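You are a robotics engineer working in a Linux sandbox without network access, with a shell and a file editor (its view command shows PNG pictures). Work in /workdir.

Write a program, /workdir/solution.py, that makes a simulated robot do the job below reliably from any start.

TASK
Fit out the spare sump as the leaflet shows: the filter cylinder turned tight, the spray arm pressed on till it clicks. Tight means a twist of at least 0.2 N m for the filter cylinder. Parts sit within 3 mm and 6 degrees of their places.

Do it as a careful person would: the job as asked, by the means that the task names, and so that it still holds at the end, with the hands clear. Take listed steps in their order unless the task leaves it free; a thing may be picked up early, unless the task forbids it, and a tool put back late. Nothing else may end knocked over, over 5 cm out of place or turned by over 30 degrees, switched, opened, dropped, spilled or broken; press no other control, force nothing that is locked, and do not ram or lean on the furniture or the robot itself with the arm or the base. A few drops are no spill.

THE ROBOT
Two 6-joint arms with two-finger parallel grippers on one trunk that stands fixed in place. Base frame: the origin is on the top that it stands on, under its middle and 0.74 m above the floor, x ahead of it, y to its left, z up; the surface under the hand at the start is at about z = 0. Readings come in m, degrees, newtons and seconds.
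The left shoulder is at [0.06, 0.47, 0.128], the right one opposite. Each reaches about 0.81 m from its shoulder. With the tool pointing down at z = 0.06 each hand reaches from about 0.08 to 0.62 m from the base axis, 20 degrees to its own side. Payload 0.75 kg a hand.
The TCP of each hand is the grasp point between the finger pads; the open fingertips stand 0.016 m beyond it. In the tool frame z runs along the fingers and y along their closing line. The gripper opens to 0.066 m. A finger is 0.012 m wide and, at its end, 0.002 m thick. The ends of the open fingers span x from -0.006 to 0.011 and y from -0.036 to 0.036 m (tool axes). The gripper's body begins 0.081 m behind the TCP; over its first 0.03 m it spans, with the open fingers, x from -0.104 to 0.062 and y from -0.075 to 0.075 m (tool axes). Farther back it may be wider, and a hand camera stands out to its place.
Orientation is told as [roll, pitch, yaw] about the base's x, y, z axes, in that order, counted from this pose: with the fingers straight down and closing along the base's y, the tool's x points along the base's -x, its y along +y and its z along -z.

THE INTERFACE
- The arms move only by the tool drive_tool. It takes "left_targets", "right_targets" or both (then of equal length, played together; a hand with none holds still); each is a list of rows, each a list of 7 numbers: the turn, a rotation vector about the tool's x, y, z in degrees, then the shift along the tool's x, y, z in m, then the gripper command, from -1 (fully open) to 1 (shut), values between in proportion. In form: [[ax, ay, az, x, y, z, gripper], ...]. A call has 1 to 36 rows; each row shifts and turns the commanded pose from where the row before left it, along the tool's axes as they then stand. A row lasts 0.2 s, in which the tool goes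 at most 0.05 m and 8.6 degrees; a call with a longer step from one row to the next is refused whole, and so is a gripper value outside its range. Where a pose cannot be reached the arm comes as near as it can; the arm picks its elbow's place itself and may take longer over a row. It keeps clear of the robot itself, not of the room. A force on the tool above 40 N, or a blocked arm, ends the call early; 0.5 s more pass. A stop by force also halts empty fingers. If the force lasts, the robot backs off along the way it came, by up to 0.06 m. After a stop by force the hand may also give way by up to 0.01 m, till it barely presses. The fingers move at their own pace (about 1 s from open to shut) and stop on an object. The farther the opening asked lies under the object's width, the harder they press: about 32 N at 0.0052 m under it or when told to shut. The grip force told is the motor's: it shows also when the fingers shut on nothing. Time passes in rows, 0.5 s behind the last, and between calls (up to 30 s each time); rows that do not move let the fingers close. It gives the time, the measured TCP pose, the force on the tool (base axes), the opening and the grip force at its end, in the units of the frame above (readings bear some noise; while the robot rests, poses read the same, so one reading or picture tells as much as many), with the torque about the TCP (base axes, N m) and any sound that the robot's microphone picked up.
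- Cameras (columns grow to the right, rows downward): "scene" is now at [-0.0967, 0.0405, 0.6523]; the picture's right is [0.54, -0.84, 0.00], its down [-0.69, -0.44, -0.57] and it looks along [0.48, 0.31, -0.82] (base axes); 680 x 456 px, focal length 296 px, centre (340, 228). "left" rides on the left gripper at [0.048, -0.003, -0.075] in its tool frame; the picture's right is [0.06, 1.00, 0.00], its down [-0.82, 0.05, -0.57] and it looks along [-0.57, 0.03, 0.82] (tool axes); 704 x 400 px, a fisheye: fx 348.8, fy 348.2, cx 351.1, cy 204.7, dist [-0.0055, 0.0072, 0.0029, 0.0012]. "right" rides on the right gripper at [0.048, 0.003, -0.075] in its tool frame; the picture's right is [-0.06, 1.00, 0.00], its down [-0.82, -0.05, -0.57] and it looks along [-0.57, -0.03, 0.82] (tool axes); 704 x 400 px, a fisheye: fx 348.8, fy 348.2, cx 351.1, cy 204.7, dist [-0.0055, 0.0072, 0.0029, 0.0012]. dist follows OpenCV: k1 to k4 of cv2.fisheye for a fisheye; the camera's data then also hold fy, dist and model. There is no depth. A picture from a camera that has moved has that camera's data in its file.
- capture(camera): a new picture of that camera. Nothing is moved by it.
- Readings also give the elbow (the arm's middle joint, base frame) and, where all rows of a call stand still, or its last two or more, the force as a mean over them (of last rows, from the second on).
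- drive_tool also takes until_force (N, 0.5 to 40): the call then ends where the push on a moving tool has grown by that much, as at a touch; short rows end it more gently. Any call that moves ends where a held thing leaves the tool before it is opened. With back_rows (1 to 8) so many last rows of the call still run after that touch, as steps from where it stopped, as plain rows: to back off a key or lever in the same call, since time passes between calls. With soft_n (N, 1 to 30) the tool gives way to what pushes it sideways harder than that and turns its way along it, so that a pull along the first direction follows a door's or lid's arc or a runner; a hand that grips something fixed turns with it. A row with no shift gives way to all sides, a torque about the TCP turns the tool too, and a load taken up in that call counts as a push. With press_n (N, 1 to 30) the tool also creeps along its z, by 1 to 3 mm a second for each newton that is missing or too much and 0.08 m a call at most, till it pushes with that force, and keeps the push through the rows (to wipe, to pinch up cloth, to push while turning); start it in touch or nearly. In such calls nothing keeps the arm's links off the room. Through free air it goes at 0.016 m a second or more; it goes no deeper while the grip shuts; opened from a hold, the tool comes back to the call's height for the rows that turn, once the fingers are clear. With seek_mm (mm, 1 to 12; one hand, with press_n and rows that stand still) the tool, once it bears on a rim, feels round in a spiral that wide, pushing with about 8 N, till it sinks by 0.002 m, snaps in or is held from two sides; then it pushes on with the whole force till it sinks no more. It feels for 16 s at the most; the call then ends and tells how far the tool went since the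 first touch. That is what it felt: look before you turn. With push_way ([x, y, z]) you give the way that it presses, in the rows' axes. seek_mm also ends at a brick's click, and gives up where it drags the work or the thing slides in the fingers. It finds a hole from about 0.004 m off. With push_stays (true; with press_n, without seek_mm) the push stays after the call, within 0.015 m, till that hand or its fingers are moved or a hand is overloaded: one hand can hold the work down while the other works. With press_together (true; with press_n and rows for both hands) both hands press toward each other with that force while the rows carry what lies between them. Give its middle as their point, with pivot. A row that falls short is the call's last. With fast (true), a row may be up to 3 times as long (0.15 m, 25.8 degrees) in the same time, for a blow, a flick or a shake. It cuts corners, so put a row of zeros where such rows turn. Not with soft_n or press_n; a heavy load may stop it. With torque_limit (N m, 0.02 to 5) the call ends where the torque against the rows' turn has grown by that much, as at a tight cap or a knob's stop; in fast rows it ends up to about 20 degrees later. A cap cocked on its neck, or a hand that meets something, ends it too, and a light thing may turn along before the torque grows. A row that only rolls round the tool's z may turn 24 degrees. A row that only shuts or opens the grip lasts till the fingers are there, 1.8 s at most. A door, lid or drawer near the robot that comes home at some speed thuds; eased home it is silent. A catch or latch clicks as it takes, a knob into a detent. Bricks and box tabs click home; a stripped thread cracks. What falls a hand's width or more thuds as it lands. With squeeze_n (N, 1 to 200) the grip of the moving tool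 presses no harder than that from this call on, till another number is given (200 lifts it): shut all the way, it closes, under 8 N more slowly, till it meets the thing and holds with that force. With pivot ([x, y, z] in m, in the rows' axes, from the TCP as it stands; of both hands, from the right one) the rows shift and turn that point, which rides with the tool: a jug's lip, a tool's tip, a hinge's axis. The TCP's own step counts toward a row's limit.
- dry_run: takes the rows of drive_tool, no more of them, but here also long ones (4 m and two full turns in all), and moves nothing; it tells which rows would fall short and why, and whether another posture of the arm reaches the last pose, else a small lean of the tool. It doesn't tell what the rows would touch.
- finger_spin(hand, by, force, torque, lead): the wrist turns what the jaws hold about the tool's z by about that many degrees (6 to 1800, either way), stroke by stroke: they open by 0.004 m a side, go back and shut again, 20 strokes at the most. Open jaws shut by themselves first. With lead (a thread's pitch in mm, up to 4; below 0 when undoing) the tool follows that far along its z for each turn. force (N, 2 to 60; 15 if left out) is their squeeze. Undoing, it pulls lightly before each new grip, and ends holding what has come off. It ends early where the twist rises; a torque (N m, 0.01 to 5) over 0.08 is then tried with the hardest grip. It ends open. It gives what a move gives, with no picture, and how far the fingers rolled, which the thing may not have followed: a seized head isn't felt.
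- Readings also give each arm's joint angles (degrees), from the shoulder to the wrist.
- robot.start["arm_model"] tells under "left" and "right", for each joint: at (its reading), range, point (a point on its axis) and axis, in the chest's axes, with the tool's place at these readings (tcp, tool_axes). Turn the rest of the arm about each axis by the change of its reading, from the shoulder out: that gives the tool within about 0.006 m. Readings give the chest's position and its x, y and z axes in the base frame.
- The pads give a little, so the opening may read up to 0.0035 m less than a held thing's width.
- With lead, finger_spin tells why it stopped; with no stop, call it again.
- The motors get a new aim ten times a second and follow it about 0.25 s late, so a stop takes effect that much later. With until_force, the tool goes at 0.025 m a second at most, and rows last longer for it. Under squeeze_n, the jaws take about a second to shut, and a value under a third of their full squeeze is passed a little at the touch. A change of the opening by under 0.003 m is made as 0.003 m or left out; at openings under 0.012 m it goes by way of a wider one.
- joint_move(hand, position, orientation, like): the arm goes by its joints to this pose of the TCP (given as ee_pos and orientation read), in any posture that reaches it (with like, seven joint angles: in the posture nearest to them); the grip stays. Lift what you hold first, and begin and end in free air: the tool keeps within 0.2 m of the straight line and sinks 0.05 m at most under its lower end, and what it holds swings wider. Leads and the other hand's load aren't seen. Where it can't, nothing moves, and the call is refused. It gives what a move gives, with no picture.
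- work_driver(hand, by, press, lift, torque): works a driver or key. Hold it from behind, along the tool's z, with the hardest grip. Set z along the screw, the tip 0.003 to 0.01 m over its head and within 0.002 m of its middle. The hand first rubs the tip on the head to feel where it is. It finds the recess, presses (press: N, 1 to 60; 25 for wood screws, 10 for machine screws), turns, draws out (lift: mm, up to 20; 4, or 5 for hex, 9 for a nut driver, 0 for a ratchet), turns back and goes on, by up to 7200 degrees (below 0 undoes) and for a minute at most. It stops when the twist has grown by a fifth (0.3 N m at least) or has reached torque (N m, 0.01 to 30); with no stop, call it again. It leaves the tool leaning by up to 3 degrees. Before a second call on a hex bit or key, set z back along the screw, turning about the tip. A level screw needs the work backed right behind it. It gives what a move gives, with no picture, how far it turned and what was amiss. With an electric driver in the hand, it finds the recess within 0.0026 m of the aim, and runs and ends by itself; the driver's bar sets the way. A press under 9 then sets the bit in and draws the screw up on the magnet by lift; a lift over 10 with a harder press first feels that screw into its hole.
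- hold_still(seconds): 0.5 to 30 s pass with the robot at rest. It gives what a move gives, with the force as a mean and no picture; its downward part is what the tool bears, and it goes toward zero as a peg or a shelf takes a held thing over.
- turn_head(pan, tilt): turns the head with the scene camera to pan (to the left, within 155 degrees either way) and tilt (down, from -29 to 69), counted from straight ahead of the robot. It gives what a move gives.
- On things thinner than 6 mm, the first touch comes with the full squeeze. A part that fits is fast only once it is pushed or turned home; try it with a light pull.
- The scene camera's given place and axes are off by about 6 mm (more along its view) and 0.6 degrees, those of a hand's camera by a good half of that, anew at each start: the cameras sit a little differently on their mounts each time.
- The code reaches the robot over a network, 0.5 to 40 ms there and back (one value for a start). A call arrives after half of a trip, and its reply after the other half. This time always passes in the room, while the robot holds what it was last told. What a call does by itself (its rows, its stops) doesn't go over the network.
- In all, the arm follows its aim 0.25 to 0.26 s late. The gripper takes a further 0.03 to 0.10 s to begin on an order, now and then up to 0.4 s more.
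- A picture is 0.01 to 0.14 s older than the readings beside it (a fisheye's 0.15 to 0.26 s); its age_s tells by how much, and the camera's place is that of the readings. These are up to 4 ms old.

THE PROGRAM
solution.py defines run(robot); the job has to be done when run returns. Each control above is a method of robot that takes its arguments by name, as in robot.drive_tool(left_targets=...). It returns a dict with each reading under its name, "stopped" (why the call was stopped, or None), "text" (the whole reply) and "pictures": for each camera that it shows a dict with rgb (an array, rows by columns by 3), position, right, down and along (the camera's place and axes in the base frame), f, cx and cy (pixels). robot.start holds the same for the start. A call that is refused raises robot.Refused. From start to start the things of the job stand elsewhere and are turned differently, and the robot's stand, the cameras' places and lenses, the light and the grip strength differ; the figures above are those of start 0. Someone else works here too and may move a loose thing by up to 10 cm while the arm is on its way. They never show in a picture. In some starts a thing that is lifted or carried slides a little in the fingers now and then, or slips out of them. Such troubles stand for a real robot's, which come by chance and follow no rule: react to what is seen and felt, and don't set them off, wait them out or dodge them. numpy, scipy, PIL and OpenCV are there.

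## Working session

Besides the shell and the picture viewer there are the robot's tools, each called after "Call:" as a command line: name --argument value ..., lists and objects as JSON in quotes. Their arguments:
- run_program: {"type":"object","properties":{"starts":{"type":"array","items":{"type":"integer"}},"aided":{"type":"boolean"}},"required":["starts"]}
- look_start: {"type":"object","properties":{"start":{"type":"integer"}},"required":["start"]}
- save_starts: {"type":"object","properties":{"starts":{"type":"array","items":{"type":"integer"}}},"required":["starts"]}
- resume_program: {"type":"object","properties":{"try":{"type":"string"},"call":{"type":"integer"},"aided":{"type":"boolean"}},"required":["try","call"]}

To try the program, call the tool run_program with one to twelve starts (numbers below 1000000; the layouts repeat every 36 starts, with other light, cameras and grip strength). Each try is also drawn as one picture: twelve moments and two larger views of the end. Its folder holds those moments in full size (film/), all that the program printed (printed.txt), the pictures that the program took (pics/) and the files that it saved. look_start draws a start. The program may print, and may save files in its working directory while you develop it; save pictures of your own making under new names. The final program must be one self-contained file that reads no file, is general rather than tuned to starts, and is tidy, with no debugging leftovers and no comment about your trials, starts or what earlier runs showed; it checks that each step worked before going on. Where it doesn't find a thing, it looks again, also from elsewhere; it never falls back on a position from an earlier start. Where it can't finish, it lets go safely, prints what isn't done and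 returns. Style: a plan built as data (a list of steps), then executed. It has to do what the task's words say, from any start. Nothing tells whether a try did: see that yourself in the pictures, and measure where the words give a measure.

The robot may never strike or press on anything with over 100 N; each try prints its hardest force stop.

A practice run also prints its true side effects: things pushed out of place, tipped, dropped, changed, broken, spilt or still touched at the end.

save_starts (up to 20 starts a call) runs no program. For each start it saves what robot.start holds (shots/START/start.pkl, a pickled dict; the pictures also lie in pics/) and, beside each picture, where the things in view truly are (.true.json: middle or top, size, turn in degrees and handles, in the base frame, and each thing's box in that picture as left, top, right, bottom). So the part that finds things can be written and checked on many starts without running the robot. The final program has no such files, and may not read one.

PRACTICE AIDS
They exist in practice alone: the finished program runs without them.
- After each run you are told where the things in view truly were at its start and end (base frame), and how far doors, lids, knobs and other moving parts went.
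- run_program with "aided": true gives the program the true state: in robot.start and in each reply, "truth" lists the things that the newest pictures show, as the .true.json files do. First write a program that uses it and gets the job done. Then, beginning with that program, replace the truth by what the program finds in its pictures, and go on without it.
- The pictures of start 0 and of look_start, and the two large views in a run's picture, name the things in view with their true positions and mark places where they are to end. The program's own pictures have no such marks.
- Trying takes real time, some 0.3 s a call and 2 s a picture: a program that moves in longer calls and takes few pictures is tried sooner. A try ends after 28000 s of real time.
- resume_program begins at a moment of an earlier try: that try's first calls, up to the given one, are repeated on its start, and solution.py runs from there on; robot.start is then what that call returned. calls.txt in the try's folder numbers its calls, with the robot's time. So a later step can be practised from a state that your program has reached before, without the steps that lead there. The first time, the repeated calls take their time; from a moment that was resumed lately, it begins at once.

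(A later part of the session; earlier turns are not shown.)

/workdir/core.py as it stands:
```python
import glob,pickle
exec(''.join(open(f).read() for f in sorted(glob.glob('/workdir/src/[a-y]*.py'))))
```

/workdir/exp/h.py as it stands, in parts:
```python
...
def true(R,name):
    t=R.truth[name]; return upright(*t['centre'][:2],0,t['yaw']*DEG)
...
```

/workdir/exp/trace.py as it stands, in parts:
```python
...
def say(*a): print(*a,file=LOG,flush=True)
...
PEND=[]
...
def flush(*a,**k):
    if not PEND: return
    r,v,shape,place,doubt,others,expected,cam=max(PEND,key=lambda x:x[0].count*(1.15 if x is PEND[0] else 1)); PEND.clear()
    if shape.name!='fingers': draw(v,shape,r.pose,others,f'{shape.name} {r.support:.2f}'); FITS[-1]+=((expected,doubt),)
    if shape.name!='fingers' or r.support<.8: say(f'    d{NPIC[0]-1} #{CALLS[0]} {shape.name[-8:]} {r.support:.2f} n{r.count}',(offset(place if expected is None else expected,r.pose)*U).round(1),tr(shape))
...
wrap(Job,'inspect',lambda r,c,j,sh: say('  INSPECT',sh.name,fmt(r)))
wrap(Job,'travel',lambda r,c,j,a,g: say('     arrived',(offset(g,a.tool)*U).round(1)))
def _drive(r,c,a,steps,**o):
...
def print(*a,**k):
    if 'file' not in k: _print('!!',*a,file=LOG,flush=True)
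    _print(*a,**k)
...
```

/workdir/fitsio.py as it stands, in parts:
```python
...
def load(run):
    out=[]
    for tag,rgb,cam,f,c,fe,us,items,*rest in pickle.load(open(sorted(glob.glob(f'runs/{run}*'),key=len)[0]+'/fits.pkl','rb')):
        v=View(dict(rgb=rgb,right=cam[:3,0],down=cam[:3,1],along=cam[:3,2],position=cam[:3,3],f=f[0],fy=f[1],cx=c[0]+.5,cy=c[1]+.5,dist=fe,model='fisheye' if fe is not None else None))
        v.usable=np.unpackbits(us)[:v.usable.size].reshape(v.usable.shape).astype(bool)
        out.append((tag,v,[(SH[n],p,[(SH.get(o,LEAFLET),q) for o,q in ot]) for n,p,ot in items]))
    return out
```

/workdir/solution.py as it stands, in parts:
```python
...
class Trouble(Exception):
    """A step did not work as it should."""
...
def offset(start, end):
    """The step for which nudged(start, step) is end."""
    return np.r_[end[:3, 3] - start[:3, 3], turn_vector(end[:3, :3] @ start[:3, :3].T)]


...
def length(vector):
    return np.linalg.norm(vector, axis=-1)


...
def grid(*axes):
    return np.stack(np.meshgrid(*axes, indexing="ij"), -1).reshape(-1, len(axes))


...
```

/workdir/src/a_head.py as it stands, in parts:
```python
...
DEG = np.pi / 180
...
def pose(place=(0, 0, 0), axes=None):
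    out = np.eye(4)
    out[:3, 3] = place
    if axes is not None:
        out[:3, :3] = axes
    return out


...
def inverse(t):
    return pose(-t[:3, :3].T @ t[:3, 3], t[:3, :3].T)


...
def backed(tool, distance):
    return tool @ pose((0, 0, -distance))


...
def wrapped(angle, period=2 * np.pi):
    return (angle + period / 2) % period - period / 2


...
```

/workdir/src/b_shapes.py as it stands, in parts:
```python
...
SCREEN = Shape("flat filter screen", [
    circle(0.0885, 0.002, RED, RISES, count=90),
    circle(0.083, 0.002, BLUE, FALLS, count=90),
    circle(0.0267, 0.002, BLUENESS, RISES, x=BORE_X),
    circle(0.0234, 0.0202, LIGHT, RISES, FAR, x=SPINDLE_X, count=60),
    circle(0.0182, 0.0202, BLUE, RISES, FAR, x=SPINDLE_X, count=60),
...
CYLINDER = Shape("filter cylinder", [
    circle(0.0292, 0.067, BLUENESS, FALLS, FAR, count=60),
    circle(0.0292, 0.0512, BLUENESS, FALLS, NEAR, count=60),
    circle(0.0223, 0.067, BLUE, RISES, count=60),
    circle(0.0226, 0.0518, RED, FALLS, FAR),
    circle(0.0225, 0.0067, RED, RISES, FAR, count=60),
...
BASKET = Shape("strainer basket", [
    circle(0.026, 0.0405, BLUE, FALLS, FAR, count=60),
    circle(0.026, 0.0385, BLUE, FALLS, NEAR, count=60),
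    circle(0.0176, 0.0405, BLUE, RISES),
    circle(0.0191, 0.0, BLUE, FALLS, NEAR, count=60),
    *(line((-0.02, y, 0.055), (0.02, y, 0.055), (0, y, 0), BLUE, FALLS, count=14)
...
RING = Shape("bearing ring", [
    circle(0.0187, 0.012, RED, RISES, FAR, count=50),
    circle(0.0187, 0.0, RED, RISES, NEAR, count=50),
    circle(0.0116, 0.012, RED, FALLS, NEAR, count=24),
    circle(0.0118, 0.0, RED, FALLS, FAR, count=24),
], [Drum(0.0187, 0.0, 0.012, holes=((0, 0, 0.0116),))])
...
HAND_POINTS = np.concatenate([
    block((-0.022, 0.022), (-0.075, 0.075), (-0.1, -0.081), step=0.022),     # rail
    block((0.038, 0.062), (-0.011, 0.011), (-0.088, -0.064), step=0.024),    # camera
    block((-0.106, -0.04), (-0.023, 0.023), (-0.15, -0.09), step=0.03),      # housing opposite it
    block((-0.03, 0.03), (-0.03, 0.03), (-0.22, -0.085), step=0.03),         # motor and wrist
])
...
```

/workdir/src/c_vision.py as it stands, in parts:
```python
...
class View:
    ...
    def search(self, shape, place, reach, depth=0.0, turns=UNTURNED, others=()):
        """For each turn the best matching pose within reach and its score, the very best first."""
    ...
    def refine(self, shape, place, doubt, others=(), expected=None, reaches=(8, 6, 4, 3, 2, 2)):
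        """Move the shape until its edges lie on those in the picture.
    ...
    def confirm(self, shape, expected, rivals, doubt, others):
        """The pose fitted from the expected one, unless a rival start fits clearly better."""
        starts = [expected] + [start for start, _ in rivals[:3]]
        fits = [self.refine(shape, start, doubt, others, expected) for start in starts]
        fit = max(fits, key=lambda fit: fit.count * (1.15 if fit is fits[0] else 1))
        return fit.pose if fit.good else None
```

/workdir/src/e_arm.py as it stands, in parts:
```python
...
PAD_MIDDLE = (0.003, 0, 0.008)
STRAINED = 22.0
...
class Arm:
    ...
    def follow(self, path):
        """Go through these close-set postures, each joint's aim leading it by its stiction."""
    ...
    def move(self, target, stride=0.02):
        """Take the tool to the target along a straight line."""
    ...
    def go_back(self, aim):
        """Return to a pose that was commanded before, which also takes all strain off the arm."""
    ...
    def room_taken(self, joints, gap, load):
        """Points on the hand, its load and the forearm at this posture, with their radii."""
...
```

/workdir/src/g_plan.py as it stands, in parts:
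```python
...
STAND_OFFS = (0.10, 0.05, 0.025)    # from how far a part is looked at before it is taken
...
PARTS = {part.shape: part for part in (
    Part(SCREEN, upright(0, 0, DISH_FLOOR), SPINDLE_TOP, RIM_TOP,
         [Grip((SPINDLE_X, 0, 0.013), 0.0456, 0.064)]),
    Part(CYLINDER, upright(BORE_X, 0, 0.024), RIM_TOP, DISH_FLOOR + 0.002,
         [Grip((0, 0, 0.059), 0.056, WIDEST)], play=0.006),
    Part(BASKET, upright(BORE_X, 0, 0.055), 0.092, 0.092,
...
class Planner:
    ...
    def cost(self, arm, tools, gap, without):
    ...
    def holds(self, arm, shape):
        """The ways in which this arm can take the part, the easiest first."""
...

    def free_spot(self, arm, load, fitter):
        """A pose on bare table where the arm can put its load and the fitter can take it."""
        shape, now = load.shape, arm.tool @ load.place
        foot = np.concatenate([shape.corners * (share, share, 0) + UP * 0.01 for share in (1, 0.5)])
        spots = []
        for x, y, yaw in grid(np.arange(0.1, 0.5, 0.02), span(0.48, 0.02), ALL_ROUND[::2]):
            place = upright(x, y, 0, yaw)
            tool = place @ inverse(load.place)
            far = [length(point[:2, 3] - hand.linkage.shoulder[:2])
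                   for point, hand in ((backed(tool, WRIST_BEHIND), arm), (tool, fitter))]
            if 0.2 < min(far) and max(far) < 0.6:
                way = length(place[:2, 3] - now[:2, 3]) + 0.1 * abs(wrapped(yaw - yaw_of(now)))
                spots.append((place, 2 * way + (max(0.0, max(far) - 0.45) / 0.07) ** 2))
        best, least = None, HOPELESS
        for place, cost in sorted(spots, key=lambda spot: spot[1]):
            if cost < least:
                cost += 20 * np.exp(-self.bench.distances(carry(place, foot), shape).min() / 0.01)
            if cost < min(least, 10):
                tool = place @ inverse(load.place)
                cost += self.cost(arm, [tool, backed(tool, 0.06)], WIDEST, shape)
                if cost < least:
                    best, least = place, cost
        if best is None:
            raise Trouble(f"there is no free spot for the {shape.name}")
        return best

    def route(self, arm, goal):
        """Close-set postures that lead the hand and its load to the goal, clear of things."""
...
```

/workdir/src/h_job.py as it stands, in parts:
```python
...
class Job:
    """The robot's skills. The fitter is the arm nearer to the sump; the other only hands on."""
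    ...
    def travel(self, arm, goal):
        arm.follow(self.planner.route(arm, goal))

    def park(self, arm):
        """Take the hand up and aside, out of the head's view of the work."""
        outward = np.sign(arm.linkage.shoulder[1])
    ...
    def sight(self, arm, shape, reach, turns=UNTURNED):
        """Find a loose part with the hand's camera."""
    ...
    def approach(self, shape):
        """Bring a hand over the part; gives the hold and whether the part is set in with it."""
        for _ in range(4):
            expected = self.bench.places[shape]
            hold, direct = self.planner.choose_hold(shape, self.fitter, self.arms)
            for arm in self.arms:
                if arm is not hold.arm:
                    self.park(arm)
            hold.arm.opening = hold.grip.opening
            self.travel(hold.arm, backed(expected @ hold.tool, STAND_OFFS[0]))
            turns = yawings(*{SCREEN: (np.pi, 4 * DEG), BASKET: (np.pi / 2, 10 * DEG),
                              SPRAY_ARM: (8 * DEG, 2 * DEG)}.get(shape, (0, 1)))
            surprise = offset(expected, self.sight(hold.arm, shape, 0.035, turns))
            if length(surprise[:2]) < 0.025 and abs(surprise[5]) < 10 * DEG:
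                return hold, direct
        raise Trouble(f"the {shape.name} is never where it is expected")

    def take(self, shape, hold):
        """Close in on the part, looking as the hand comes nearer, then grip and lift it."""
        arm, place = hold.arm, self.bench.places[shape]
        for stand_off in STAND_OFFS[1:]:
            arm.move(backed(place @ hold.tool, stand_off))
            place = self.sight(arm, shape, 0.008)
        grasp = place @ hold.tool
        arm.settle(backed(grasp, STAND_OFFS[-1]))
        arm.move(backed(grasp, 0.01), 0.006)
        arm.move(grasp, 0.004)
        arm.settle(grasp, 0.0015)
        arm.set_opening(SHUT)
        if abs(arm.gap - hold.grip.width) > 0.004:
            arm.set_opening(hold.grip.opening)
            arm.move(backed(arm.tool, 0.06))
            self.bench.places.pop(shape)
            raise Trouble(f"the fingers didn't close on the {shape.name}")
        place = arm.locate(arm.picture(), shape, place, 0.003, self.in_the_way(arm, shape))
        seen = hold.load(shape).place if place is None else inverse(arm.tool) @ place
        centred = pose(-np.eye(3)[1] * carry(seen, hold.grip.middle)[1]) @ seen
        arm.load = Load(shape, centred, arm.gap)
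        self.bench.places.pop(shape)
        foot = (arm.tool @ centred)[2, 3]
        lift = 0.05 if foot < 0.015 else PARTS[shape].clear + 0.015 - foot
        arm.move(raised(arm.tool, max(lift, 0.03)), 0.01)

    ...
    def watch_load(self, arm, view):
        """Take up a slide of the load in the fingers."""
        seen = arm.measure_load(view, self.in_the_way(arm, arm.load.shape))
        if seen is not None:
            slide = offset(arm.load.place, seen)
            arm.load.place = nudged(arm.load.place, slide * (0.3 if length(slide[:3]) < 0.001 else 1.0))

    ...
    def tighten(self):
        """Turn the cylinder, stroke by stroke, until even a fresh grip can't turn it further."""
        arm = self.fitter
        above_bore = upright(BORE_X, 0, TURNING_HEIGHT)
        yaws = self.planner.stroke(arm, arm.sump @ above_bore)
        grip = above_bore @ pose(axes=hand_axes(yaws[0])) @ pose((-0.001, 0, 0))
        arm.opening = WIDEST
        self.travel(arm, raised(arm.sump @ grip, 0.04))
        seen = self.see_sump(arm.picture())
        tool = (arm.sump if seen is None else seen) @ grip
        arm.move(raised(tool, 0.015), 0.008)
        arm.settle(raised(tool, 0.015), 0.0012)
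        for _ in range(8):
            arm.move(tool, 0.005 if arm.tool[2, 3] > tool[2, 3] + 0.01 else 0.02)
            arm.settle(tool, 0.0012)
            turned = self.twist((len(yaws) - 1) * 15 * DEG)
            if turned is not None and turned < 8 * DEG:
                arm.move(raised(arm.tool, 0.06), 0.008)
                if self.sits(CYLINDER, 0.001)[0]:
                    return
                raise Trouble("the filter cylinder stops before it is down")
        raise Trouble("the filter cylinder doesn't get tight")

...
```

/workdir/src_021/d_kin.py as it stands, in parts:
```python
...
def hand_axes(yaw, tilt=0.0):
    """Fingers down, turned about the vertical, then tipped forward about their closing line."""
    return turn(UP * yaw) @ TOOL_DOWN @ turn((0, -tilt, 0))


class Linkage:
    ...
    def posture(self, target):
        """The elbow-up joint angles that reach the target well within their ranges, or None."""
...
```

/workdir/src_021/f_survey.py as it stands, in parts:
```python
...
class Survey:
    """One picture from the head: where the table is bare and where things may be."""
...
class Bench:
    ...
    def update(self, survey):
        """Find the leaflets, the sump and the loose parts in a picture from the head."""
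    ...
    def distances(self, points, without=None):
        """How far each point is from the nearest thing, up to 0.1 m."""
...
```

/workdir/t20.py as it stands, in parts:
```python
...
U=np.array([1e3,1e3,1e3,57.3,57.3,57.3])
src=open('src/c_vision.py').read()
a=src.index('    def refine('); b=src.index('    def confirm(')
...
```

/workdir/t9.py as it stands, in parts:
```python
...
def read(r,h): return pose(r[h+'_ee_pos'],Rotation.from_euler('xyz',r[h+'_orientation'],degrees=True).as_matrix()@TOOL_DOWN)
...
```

```bash
cd /workdir && export OMP_NUM_THREADS=1 OPENBLAS_NUM_THREADS=1 && cat > t31.py <<'E'
from core import *
import sys
np.set_printoptions(suppress=True,linewidth=200)
class R: pass
for run,shape in (('025_start14',RING),('022_start10',CYLINDER),('022_start16',CYLINDER),('022_start17',CYLINDER),('025_start12',CYLINDER)):
    s=int(run.split('start')[1])
    r=R(); r.start=pickle.load(open(f'shots/{s}/start.pkl','rb')); r.start.setdefault('text','')
    j=Job(r); j.bench.update(Survey(pickle.load(open(f'runs/{run}/scene1.pkl','rb'))))
    if shape is RING:
        for sh in (SCREEN,CYLINDER,BASKET): j.bench.places.pop(sh)
    print(run,j.bench.places[shape][:3,3].round(3))
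    for arm in j.arms:
        for h in j.planner.holds(arm,shape)[:7]:
            T=j.bench.places[shape]@h.tool
            cl=[]
            for d in (0,.05,.1):
                q=arm.linkage.posture(backed(T,d)); pts,rad=arm.room_taken(q,h.grip.opening,None); c=j.bench.distances(pts,shape)-rad; cl.append(f'{c.min()*1e3:.0f}@{c.argmin()}')
            print('  ',arm.side,f'yaw{np.degrees(wrapped(np.arctan2(T[1,1],T[0,1])-np.pi/2)):.0f} tilt{-np.degrees(np.arcsin(T[2,0])):.0f} cost{h.cost:.1f} elbow {np.degrees(q[2]):.0f}',cl,len(HAND_POINTS),len(pts))
E
timeout 500 python3 t31.py; grep -h HOLD runs/02[25]_*/log.txt | grep -o "HOLD.*cost[0-9.]*" | awk '{c=$NF; sub("cost","",c); if (c+0>1.8) print}'
```

```text
025_start14 [ 0.611 -0.32   0.   ]
   right yaw-90 tilt-6 cost4.8 elbow 35 ['-5@250', '-6@251', '8@55'] 146 254
   right yaw30 tilt12 cost6.1 elbow 64 ['-9@15', '-3@62', '-4@64'] 146 254
   right yaw30 tilt20 cost11.5 elbow 79 ['-4@129', '-3@131', '-10@238'] 146 254
   right yaw30 tilt6 cost14.3 elbow 48 ['-17@15', '-3@71', '-4@73'] 146 254
   right yaw-105 tilt-6 cost17.2 elbow 42 ['-12@56', '-13@56', '-13@58'] 146 254
   right yaw45 tilt12 cost18.6 elbow 61 ['-14@62', '-14@63', '-8@52'] 146 254
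   right yaw45 tilt6 cost22.4 elbow 47 ['-17@71', '-16@73', '-7@73'] 146 254
022_start10 [ 0.585 -0.348  0.   ]
   right yaw15 tilt6 cost1.2 elbow 55 ['6@171', '4@32', '3@33'] 146 254
   right yaw120 tilt-0 cost1.3 elbow 39 ['3@1', '3@1', '12@1'] 146 254
   right yaw105 tilt-0 cost1.3 elbow 38 ['8@76', '19@1', '19@1'] 146 254
   right yaw-150 tilt-6 cost1.3 elbow 57 ['2@245', '18@14', '14@14'] 146 254
   right yaw-75 tilt-0 cost1.4 elbow 38 ['6@55', '17@65', '17@67'] 146 254
   right yaw105 tilt6 cost1.5 elbow 37 ['10@76', '27@54', '27@194'] 146 254
   right yaw90 tilt12 cost1.6 elbow 47 ['0@67', '6@54', '6@54'] 146 254
022_start16 [ 0.568 -0.338  0.   ]
   right yaw105 tilt-6 cost0.4 elbow 47 ['11@55', '13@1', '21@55'] 146 254
   right yaw105 tilt-0 cost0.8 elbow 47 ['4@54', '4@54', '4@55'] 146 254
   right yaw105 tilt-12 cost0.9 elbow 47 ['4@0', '7@1', '25@221'] 146 254
   right yaw90 tilt-6 cost0.9 elbow 41 ['12@55', '17@55', '23@53'] 146 254
   right yaw90 tilt-0 cost1.0 elbow 46 ['4@54', '4@54', '5@52'] 146 254
   right yaw120 tilt-6 cost1.1 elbow 52 ['2@1', '16@195', '23@55'] 146 254
   right yaw120 tilt-0 cost1.2 elbow 47 ['6@192', '6@195', '8@54'] 146 254
022_start17 [ 0.54  -0.312  0.   ]
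   right yaw105 tilt-0 cost0.0 elbow 57 ['40@67', '49@54', '49@54'] 146 254
   right yaw120 tilt-0 cost0.0 elbow 57 ['36@1', '38@1', '52@1'] 146 254
   right yaw15 tilt-0 cost0.0 elbow 55 ['32@32', '32@32', '32@33'] 146 254
   right yaw135 tilt-0 cost0.0 elbow 57 ['25@1', '38@1', '44@195'] 146 254
   right yaw150 tilt-0 cost0.0 elbow 58 ['28@1', '35@46', '37@47'] 146 254
   right yaw-45 tilt-0 cost0.0 elbow 56 ['29@47', '34@195', '46@159'] 146 254
   right yaw0 tilt-0 cost0.0 elbow 55 ['24@15', '34@16', '34@17'] 146 254
025_start12 [0.572 0.007 0.   ]
   left yaw-45 tilt38 cost3.8 elbow 68 ['43@46', '47@194', '56@159'] 146 254
   left yaw-30 tilt38 cost3.9 elbow 66 ['56@47', '65@246', '65@246'] 146 254
   left yaw-60 tilt38 cost4.1 elbow 63 ['42@46', '28@47', '32@195'] 146 254
   left yaw-15 tilt38 cost4.9 elbow 57 ['41@1', '55@221', '65@246'] 146 254
   left yaw-75 tilt38 cost6.1 elbow 51 ['42@143', '22@46', '11@47'] 146 254
   right yaw30 tilt38 cost11.2 elbow 62 ['-2@32', '-11@33', '-2@209'] 146 254
HOLD filter cylinder left direct=False w0.056 z0.059 yaw-45 tilt38 cost3.8
HOLD filter cylinder left direct=False w0.056 z0.059 yaw-45 tilt38 cost3.8
HOLD filter cylinder left direct=False w0.056 z0.059 yaw-45 tilt38 cost3.8
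HOLD bearing ring right direct=True w0.0365 z0.01 yaw30 tilt12 cost6.2
HOLD strainer basket right direct=False w0.051 z0.0395 yaw25 tilt12 cost5.2
HOLD strainer basket right direct=False w0.051 z0.0395 yaw30 tilt6 cost2.9
HOLD filter cylinder left direct=False w0.056 z0.059 yaw-45 tilt38 cost3.8
HOLD bearing ring right direct=True w0.0365 z0.01 yaw30 tilt12 cost6.1
HOLD bearing ring right direct=True w0.0365 z0.01 yaw30 tilt12 cost6.1
HOLD filter cylinder left direct=False w0.056 z0.059 yaw-45 tilt30 cost2.3
HOLD filter cylinder left direct=True w0.056 z0.059 yaw150 tilt-20 cost1.9
```

```bash
cd /workdir && export OMP_NUM_THREADS=1 OPENBLAS_NUM_THREADS=1 && cat > t32.py <<'E'
from core import *
import sys
np.set_printoptions(suppress=True,linewidth=200)
class R: pass
for run,shape in (('025_start14',RING),('022_start10',CYLINDER)):
    s=int(run.split('start')[1])
    r=R(); r.start=pickle.load(open(f'shots/{s}/start.pkl','rb')); r.start.setdefault('text','')
    j=Job(r); j.bench.update(Survey(pickle.load(open(f'runs/{run}/scene1.pkl','rb'))))
    if shape is RING:
        for sh in (SCREEN,CYLINDER,BASKET): j.bench.places.pop(sh)
    print(run,j.bench.places[shape][:3,3].round(3),[l[:2,3].round(3) for l in j.bench.leaflets])
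    arm=j.arms[1]; grip=PARTS[shape].grips[0]; out=[]
    for yaw in np.arange(-180,180,5):
        for tilt in np.arange(-39,46,3):
            T=j.bench.places[shape]@pose(grip.middle, hand_axes(yaw*DEG, tilt*DEG)) @ inverse(pose(PAD_MIDDLE))
            cl=[];w=[]
            for d in (0,.05,.1):
                q=arm.linkage.posture(backed(T,d))
                if q is None: break
                pts,rad=arm.room_taken(q,grip.opening,None); c=j.bench.distances(pts,shape)-rad; cl.append(c.min()*1e3); w.append(c.argmin())
            else: out.append((min(cl),yaw,tilt,np.round(cl),w,np.degrees(q[2]).round()))
    for o in sorted(out,key=lambda o:-o[0])[:10]: print('  ',o[1:])
E
timeout 550 python3 t32.py | sed 's/np.int64//g; s/np.float64//g'; python3 - <<'E'
import json
for t in json.load(open('/workdir/shots/14/pics/000_scene.true.json'))['things']:
    if 'leaf' in t['name'] or 'sump' in t['name']: print(t)
E
```

```text
025_start14 [ 0.611 -0.32   0.   ] [array([0.501, 0.617]), array([ 0.51 , -0.061]), array([ 0.417, -0.599])]
   ((-100), (-6), array([-3., -3., -3.]), [(53), (251), (57)], (40.0))
   ((-95), (-6), array([-4., -4.,  8.]), [(250), (251), (56)], (38.0))
   ((30), (15), array([-5., -4.,  1.]), [(15), (64), (132)], (70.0))
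   ((30), (18), array([-3., -4., -5.]), [(63), (130), (238)], (75.0))
   ((-90), (-6), array([-5., -6.,  8.]), [(250), (251), (55)], (35.0))
   ((-85), (-6), array([-6., -6.,  7.]), [(250), (251), (55)], (32.0))
   ((-90), (-3), array([-6., -4., -1.]), [(55), (55), (55)], (31.0))
   ((-95), (-3), array([-7., -4.,  0.]), [(53), (53), (55)], (33.0))
   ((-100), (-3), array([-7., -5., -1.]), [(53), (53), (56)], (34.0))
   ((35), (12), array([-7., -6., -8.]), [(73), (63), (64)], (63.0))
022_start10 [ 0.585 -0.348  0.   ] [array([ 0.517, -0.071]), array([ 0.417, -0.643]), array([0.533, 0.588])]
   ((115), (6), array([17., 20., 17.]), [(1), (192), (193)], (33.0))
   ((-70), (-6), array([15., 22., 23.]), [(55), (1), (206)], (34.0))
   ((-65), (-6), array([15., 16., 21.]), [(195), (0), (206)], (32.0))
   ((110), (6), array([14., 24., 22.]), [(76), (192), (194)], (35.0))
   ((105), (9), array([14., 21., 18.]), [(76), (142), (194)], (37.0))
   ((-75), (-6), array([13., 15., 16.]), [(55), (76), (76)], (37.0))
   ((110), (0), array([13., 13., 14.]), [(76), (1), (1)], (38.0))
   ((110), (3), array([13., 20., 22.]), [(76), (1), (1)], (37.0))
   ((-65), (-3), array([13., 15., 17.]), [(195), (195), (195)], (35.0))
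   ((110), (9), array([16., 18., 13.]), [(76), (192), (193)], (33.0))
```

View /workdir/runs/025_start14/film/10_590s.png

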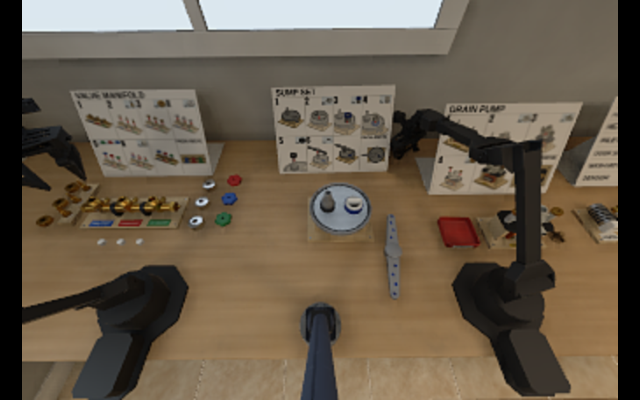

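```bash
cd /workdir && python3 - <<'E'
import glob,re
import numpy as np
v=[]
for f in sorted(glob.glob('runs/02[0-9]_*/log.txt')):
    L=open(f).read().split('\n')
    for i,l in enumerate(L):
        m=re.search(r'arrived \[(.*?)\]',l)
        if m:
            a=np.array(m.group(1).split(),float); v.append((np.linalg.norm(a[:3]),f[5:17],a,L[i-1].strip()))
v.sort(key=lambda x:-x[0]); print(len(v),np.percentile([x[0] for x in v],[50,90,99]))
for x in v[:14]: print(round(x[0],1),*x[1:])
E
cat src/a_head.py
```

```text
611 [ 3.7067506   7.78331549 15.11623122]
37.4 025_start14/ [-31.   15.9  13.6   2.6  -0.6   3.7] #96 route right n51 to [124.  67.  48.] worst 0.2
27.4 025_start14/ [ 7.5  7.5 25.3  2.5 -3.2 -0.2] #349 route right n37 to [ 604. -335.  116.] worst 2.0
17.3 020_start4/l [ 3.7  1.5 16.8  1.5 -1.4 -0.5] #164 drive 47 [317.3 -96.9 150.8] z[1.4 1.5] yaw-29.7 F [1.  0.  0.9] [-0.04  0.05 -0.05]
16.0 025_start14/ [ 3.9  3.2 15.2  1.6 -1.3 -0.7] #272 route right n41 to [ 322. -108.  138.] worst 0.0
15.2 025_start8/l [ -3.2   7.8 -12.7   2.   -0.6  -0.5] #278 route left n29 to [151.  -9. 158.] worst 0.0
15.2 022_start16/ [  0.6  -6.  -14.   -1.6  -0.8   0.4] #48 route right n33 to [127.  71. 120.] worst 0.0
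15.1 020_start9/l [  1.7  -3.6 -14.6  -1.8  -0.5   0.2] #50 route right n33 to [150.  69. 120.] worst 0.0
15.0 022_start30/ [  0.7  -2.1 -14.8  -1.9  -0.4   0.2] #45 route right n33 to [127.  72. 120.] worst 0.0
14.9 025_start13/ [  1.9  -3.9 -14.3  -1.6  -0.5   0.4] #44 route right n33 to [155.  72. 120.] worst 0.0
14.9 022_start26/ [ -4.5   4.2 -13.6   1.7  -0.3  -0.7] #156 route left n29 to [127. -15. 159.] worst 0.0
14.3 022_start35/ [ -7.3  -0.3 -12.3  -1.4   0.2   0.9] #53 route right n53 to [138.  80. 120.] worst 0.0
14.2 025_start14/ [ -4.6  -5.5 -12.2  -1.8  -0.3   0.6] #47 route right n32 to [169.  69. 120.] worst 0.0
14.1 022_start28/ [ 3.6  1.7 13.5  1.5 -1.6 -0.7] #162 drive 41 [320.9 -96.4 146.5] z[1.6 1.5] yaw-45.6 F [1.1 1.1 1.4] [-0.05  0.07 -0.06]
14.1 022_start14/ [  3.5  -3.4 -13.2  -1.8  -0.4  -0. ] #49 route right n32 to [176.  68. 119.] worst 0.1
"""Fit out the spare sump: screen, filter cylinder, strainer basket, bearing ring, spray arm.

The head camera finds the parts roughly. The hand cameras then fit edge models of the parts,
which gives their place relative to the fingers and also calibrates the arms' joint readings.
Lengths are in metres, angles in radians, and a pose is a 4 x 4 matrix in the base frame.
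"""
import re
from contextlib import suppress
from dataclasses import dataclass
from functools import reduce
from typing import Callable

import cv2
import numpy as np
from scipy.ndimage import map_coordinates, maximum_filter
from scipy.spatial import cKDTree
from scipy.spatial.transform import Rotation

DEG = np.pi / 180
UP = np.array([0.0, 0.0, 1.0])
ON_TABLE = np.eye(6)[:, [0, 1, 5]]    # the nudges that keep a thing resting as it does


class Trouble(Exception):
    """A step did not work as it should."""


# ---------------------------------------------------------------- poses

def turn(vector):
    return Rotation.from_rotvec(vector).as_matrix()


def turn_vector(matrix):
    return Rotation.from_matrix(matrix).as_rotvec()


def pose(place=(0, 0, 0), axes=None):
    out = np.eye(4)
    out[:3, 3] = place
    if axes is not None:
        out[:3, :3] = axes
    return out


def upright(x, y, z=0.0, yaw=0.0):
    return pose((x, y, z), turn(UP * yaw))


def squared(axes):
    u, _, v = np.linalg.svd(axes)
    return u @ v


def inverse(t):
    return pose(-t[:3, :3].T @ t[:3, 3], t[:3, :3].T)


def carry(t, points):
    return np.asarray(points) @ t[:3, :3].T + t[:3, 3]


def nudged(t, step):
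    """The pose shifted by step[:3] and turned in place by step[3:], in base axes."""
    return pose(t[:3, 3] + step[:3], turn(step[3:]) @ t[:3, :3])


def raised(t, height):
    return pose(t[:3, 3] + UP * height, t[:3, :3])


def backed(tool, distance):
    return tool @ pose((0, 0, -distance))


def offset(start, end):
    """The step for which nudged(start, step) is end."""
    return np.r_[end[:3, 3] - start[:3, 3], turn_vector(end[:3, :3] @ start[:3, :3].T)]


def slid(start, end):
    """The pose nearest to the end that sliding on the table leads to from the start."""
    axes = end[:3, :3] @ start[:3, :3].T
    yaw = np.arctan2(axes[1, 0] - axes[0, 1], axes[0, 0] + axes[1, 1])
    return nudged(start, ON_TABLE @ np.r_[end[:2, 3] - start[:2, 3], yaw])


def shifted_nudge(lever):
    """The matrix that turns a nudge of a body into that of a point riding on it at this lever."""
    out = np.eye(6)
    out[:3, 3:] = np.cross(np.eye(3), lever).T
    return out


def spread(*deviations):
    return np.diag(np.square(deviations))


def yaw_of(t):
    return np.arctan2(t[1, 0], t[0, 0])


def bearing(start, end):
    return np.arctan2(end[1] - start[1], end[0] - start[0])


def lean_of(t):
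    return np.arccos(np.clip(t[2, 2], -1, 1))


def wrapped(angle, period=2 * np.pi):
    return (angle + period / 2) % period - period / 2


def length(vector):
    return np.linalg.norm(vector, axis=-1)


def unit(vector):
    return vector / (length(vector)[..., None] + 1e-12)


def grid(*axes):
    return np.stack(np.meshgrid(*axes, indexing="ij"), -1).reshape(-1, len(axes))


def span(half, step):
    count = int(np.ceil(half / step - 1e-9))
    return np.arange(-count, count + 1) * step


def yawings(half, step):
    """Turns about the vertical, as rotation vectors."""
    return UP * span(half, step)[:, None]


def block(*sides, step=0.015):
    """Points all through a box, given its (low, high) along each axis."""
    return grid(*(np.linspace(low, high, int(np.ceil((high - low) / step)) + 1) for low, high in sides))
```

```bash
cd /workdir && cp -r src src_025 && python3 - <<'E'
import re
def sub(f,a,b):
    s=open(f).read(); assert s.count(a)==1,(f,a,s.count(a)); open(f,'w').write(s.replace(a,b))
sub('src/c_vision.py','''        starts = [expected] + [start for start, _ in rivals[:3]]
        fits = [self.refine(shape, start, doubt, others, expected) for start in starts]
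        fit = max(fits, key=lambda fit: fit.count * (1.15 if fit is fits[0] else 1))
        return fit.pose if fit.good else None
''','''        best = self.refine(shape, expected, doubt, others)
        to_beat = 1.15 * best.count
        for start, _ in rivals[:3]:
            fit = self.refine(shape, start, doubt, others, expected)
            if fit.support > 0.65 and fit.count > to_beat:
                best, to_beat = fit, fit.count
        return best.pose if best.good else None
''')
sub('src/e_arm.py','''        for _ in range(8):
            miss = offset(self.tool, target)
            if max(length(miss[:2]), abs(miss[2]) / 2, length(miss[3:]) / 15) < within:
                return
            if length(self.force) > STRAINED:
                raise Trouble(f"something is in the {self.side} hand's way")
            self.move(target, 0.01)
''','''        def miss():
            way = offset(self.tool, target)
            return max(length(way[:2]), abs(way[2]) / 2, length(way[3:]) / 15)

        unstrained = self.aim
        for _ in range(8):
            if miss() > within and length(self.force) < STRAINED:
                self.move(target, 0.01)
        if miss() > 0.004 or (miss() > within and length(self.force) > STRAINED):
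            self.go_back(unstrained)
            raise Trouble(f"something is in the {self.side} hand's way")
''')
sub('src/g_plan.py','''    def free_spot(self''','''    def viewpoint(self, arm, tool):
        """A pose at or a little behind this one that leaves room for errors in the places."""
        steps = grid((0, 0.03, 0.06), (0, -0.04, 0.04), (0, -0.05, -0.1))
        costs = [self.cost(arm, [tool @ pose(step)], arm.opening, None) for step in steps]
        return tool @ pose(steps[np.argmin(costs + 3 * length(steps))])

    def free_spot(self''')
sub('src/h_job.py','''        arm.follow(self.planner.route(arm, goal))
''','''        arm.follow(self.planner.route(arm, goal))
        if length(offset(arm.tool, goal)[:3]) > 0.025:
            raise Trouble(f"the {arm.side} hand doesn't get where it is sent")
''')
sub('src/h_job.py','''            self.travel(hold.arm, backed(expected @ hold.tool, STAND_OFFS[0]))
''','''            near = backed(expected @ hold.tool, STAND_OFFS[0])
            self.travel(hold.arm, self.planner.viewpoint(hold.arm, near))
''')
sub('src/h_job.py','''        arm, place = hold.arm, self.bench.places[shape]
        for stand_off''','''        arm, place = hold.arm, self.bench.places[shape]
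        near = backed(place @ hold.tool, STAND_OFFS[0])
        if length(offset(arm.tool, near)[:3]) > 0.028:
            self.travel(arm, near)
            place = self.sight(arm, shape, 0.015)
        for stand_off''')
sub('src/h_job.py','''length(slide[:3]) < 0.001 else''','''length(slide[:3]) < 0.0015 else''')
s=open('exp/trace.py').read()
s=s.replace("r,v,shape,place,doubt,others,expected,cam=max(PEND,key=lambda x:x[0].count*(1.15 if x is PEND[0] else 1)); PEND.clear()",
"conf=CONF[0]; CONF[0]=False\n    r,v,shape,place,doubt,others,expected,cam=max(PEND,key=lambda x:x[0].count*((1.15 if x is PEND[0] else x[0].support>.65) if conf else 1)); PEND.clear()")
s=s.replace("PEND=[]","PEND=[]; CONF=[False]\nwrap(View,'confirm',None,lambda *a: CONF.__setitem__(0,True))")
s=s.replace("say('     arrived',(offset(g,a.tool)*U).round(1))","say('     arrived',(offset(g,a.tool)*U).round(1),'F',a.force)")
open('exp/trace.py','w').write(s)
E
python3 mk.py z exp/trace.py && python3 -c "import ast;ast.parse(open('solution.py').read())" && cat sm.py mk.py
```

```text
# summary of runs: python3 sm.py 025
import sys,glob,re
for d in sorted(glob.glob(f'runs/{sys.argv[1]}*'),key=lambda d:int(d.split('start')[1])):
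    try: L=open(d+'/log.txt').read().split('\n')
    except OSError: continue
    out=[]; n=0
    for i,l in enumerate(L):
        if 'INSPECT' in l:
            m=re.search(r'INSPECT (.*?) (\[.*?\]|None)',l); v=m.group(2)
            out.append(m.group(1).split()[-1][:3]+(':None' if v=='None' else ':%.1f'%float(v.strip('[]').split()[2])))
        elif 'TWIST' in l: out.append('tw'+l.split()[1])
        elif l.startswith('!! Trouble'): out.append('<'+l.split(': ',1)[1][4:-1]+'>')
        elif 'SPOT' in l: out.append('relay')
        elif 'snap' in l:
            m=re.search(r'F \[(.*?)\]',L[i-1]); out.append('snap%s'%(m and m.group(1).split()[2]))
        elif 'crack' in l or 'Traceback' in l or 'Not done' in l: out.append(l[:40])
        elif ' lower ' in l and 'True' in l and 'foot' in l and i+1<len(L):
            if not any('open' in x for x in L[i+1:i+3]): out.append('peck')
    print(d.split('start')[1].rjust(4),' '.join(out))
# usage: python3 mk.py [last module letter] [experiment file]  -> solution.py
import sys,glob
last=sys.argv[1] if len(sys.argv)>1 else 'z'
t=''.join(open(f).read().rstrip('\n')+'\n\n\n' for f in sorted(glob.glob(f'/workdir/src/[a-{last}]*.py'))).rstrip('\n')+'\n'
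for f in sys.argv[2:]: t+='\n\n'+open(f).read()
open('/workdir/solution.py','w').write(t)
```

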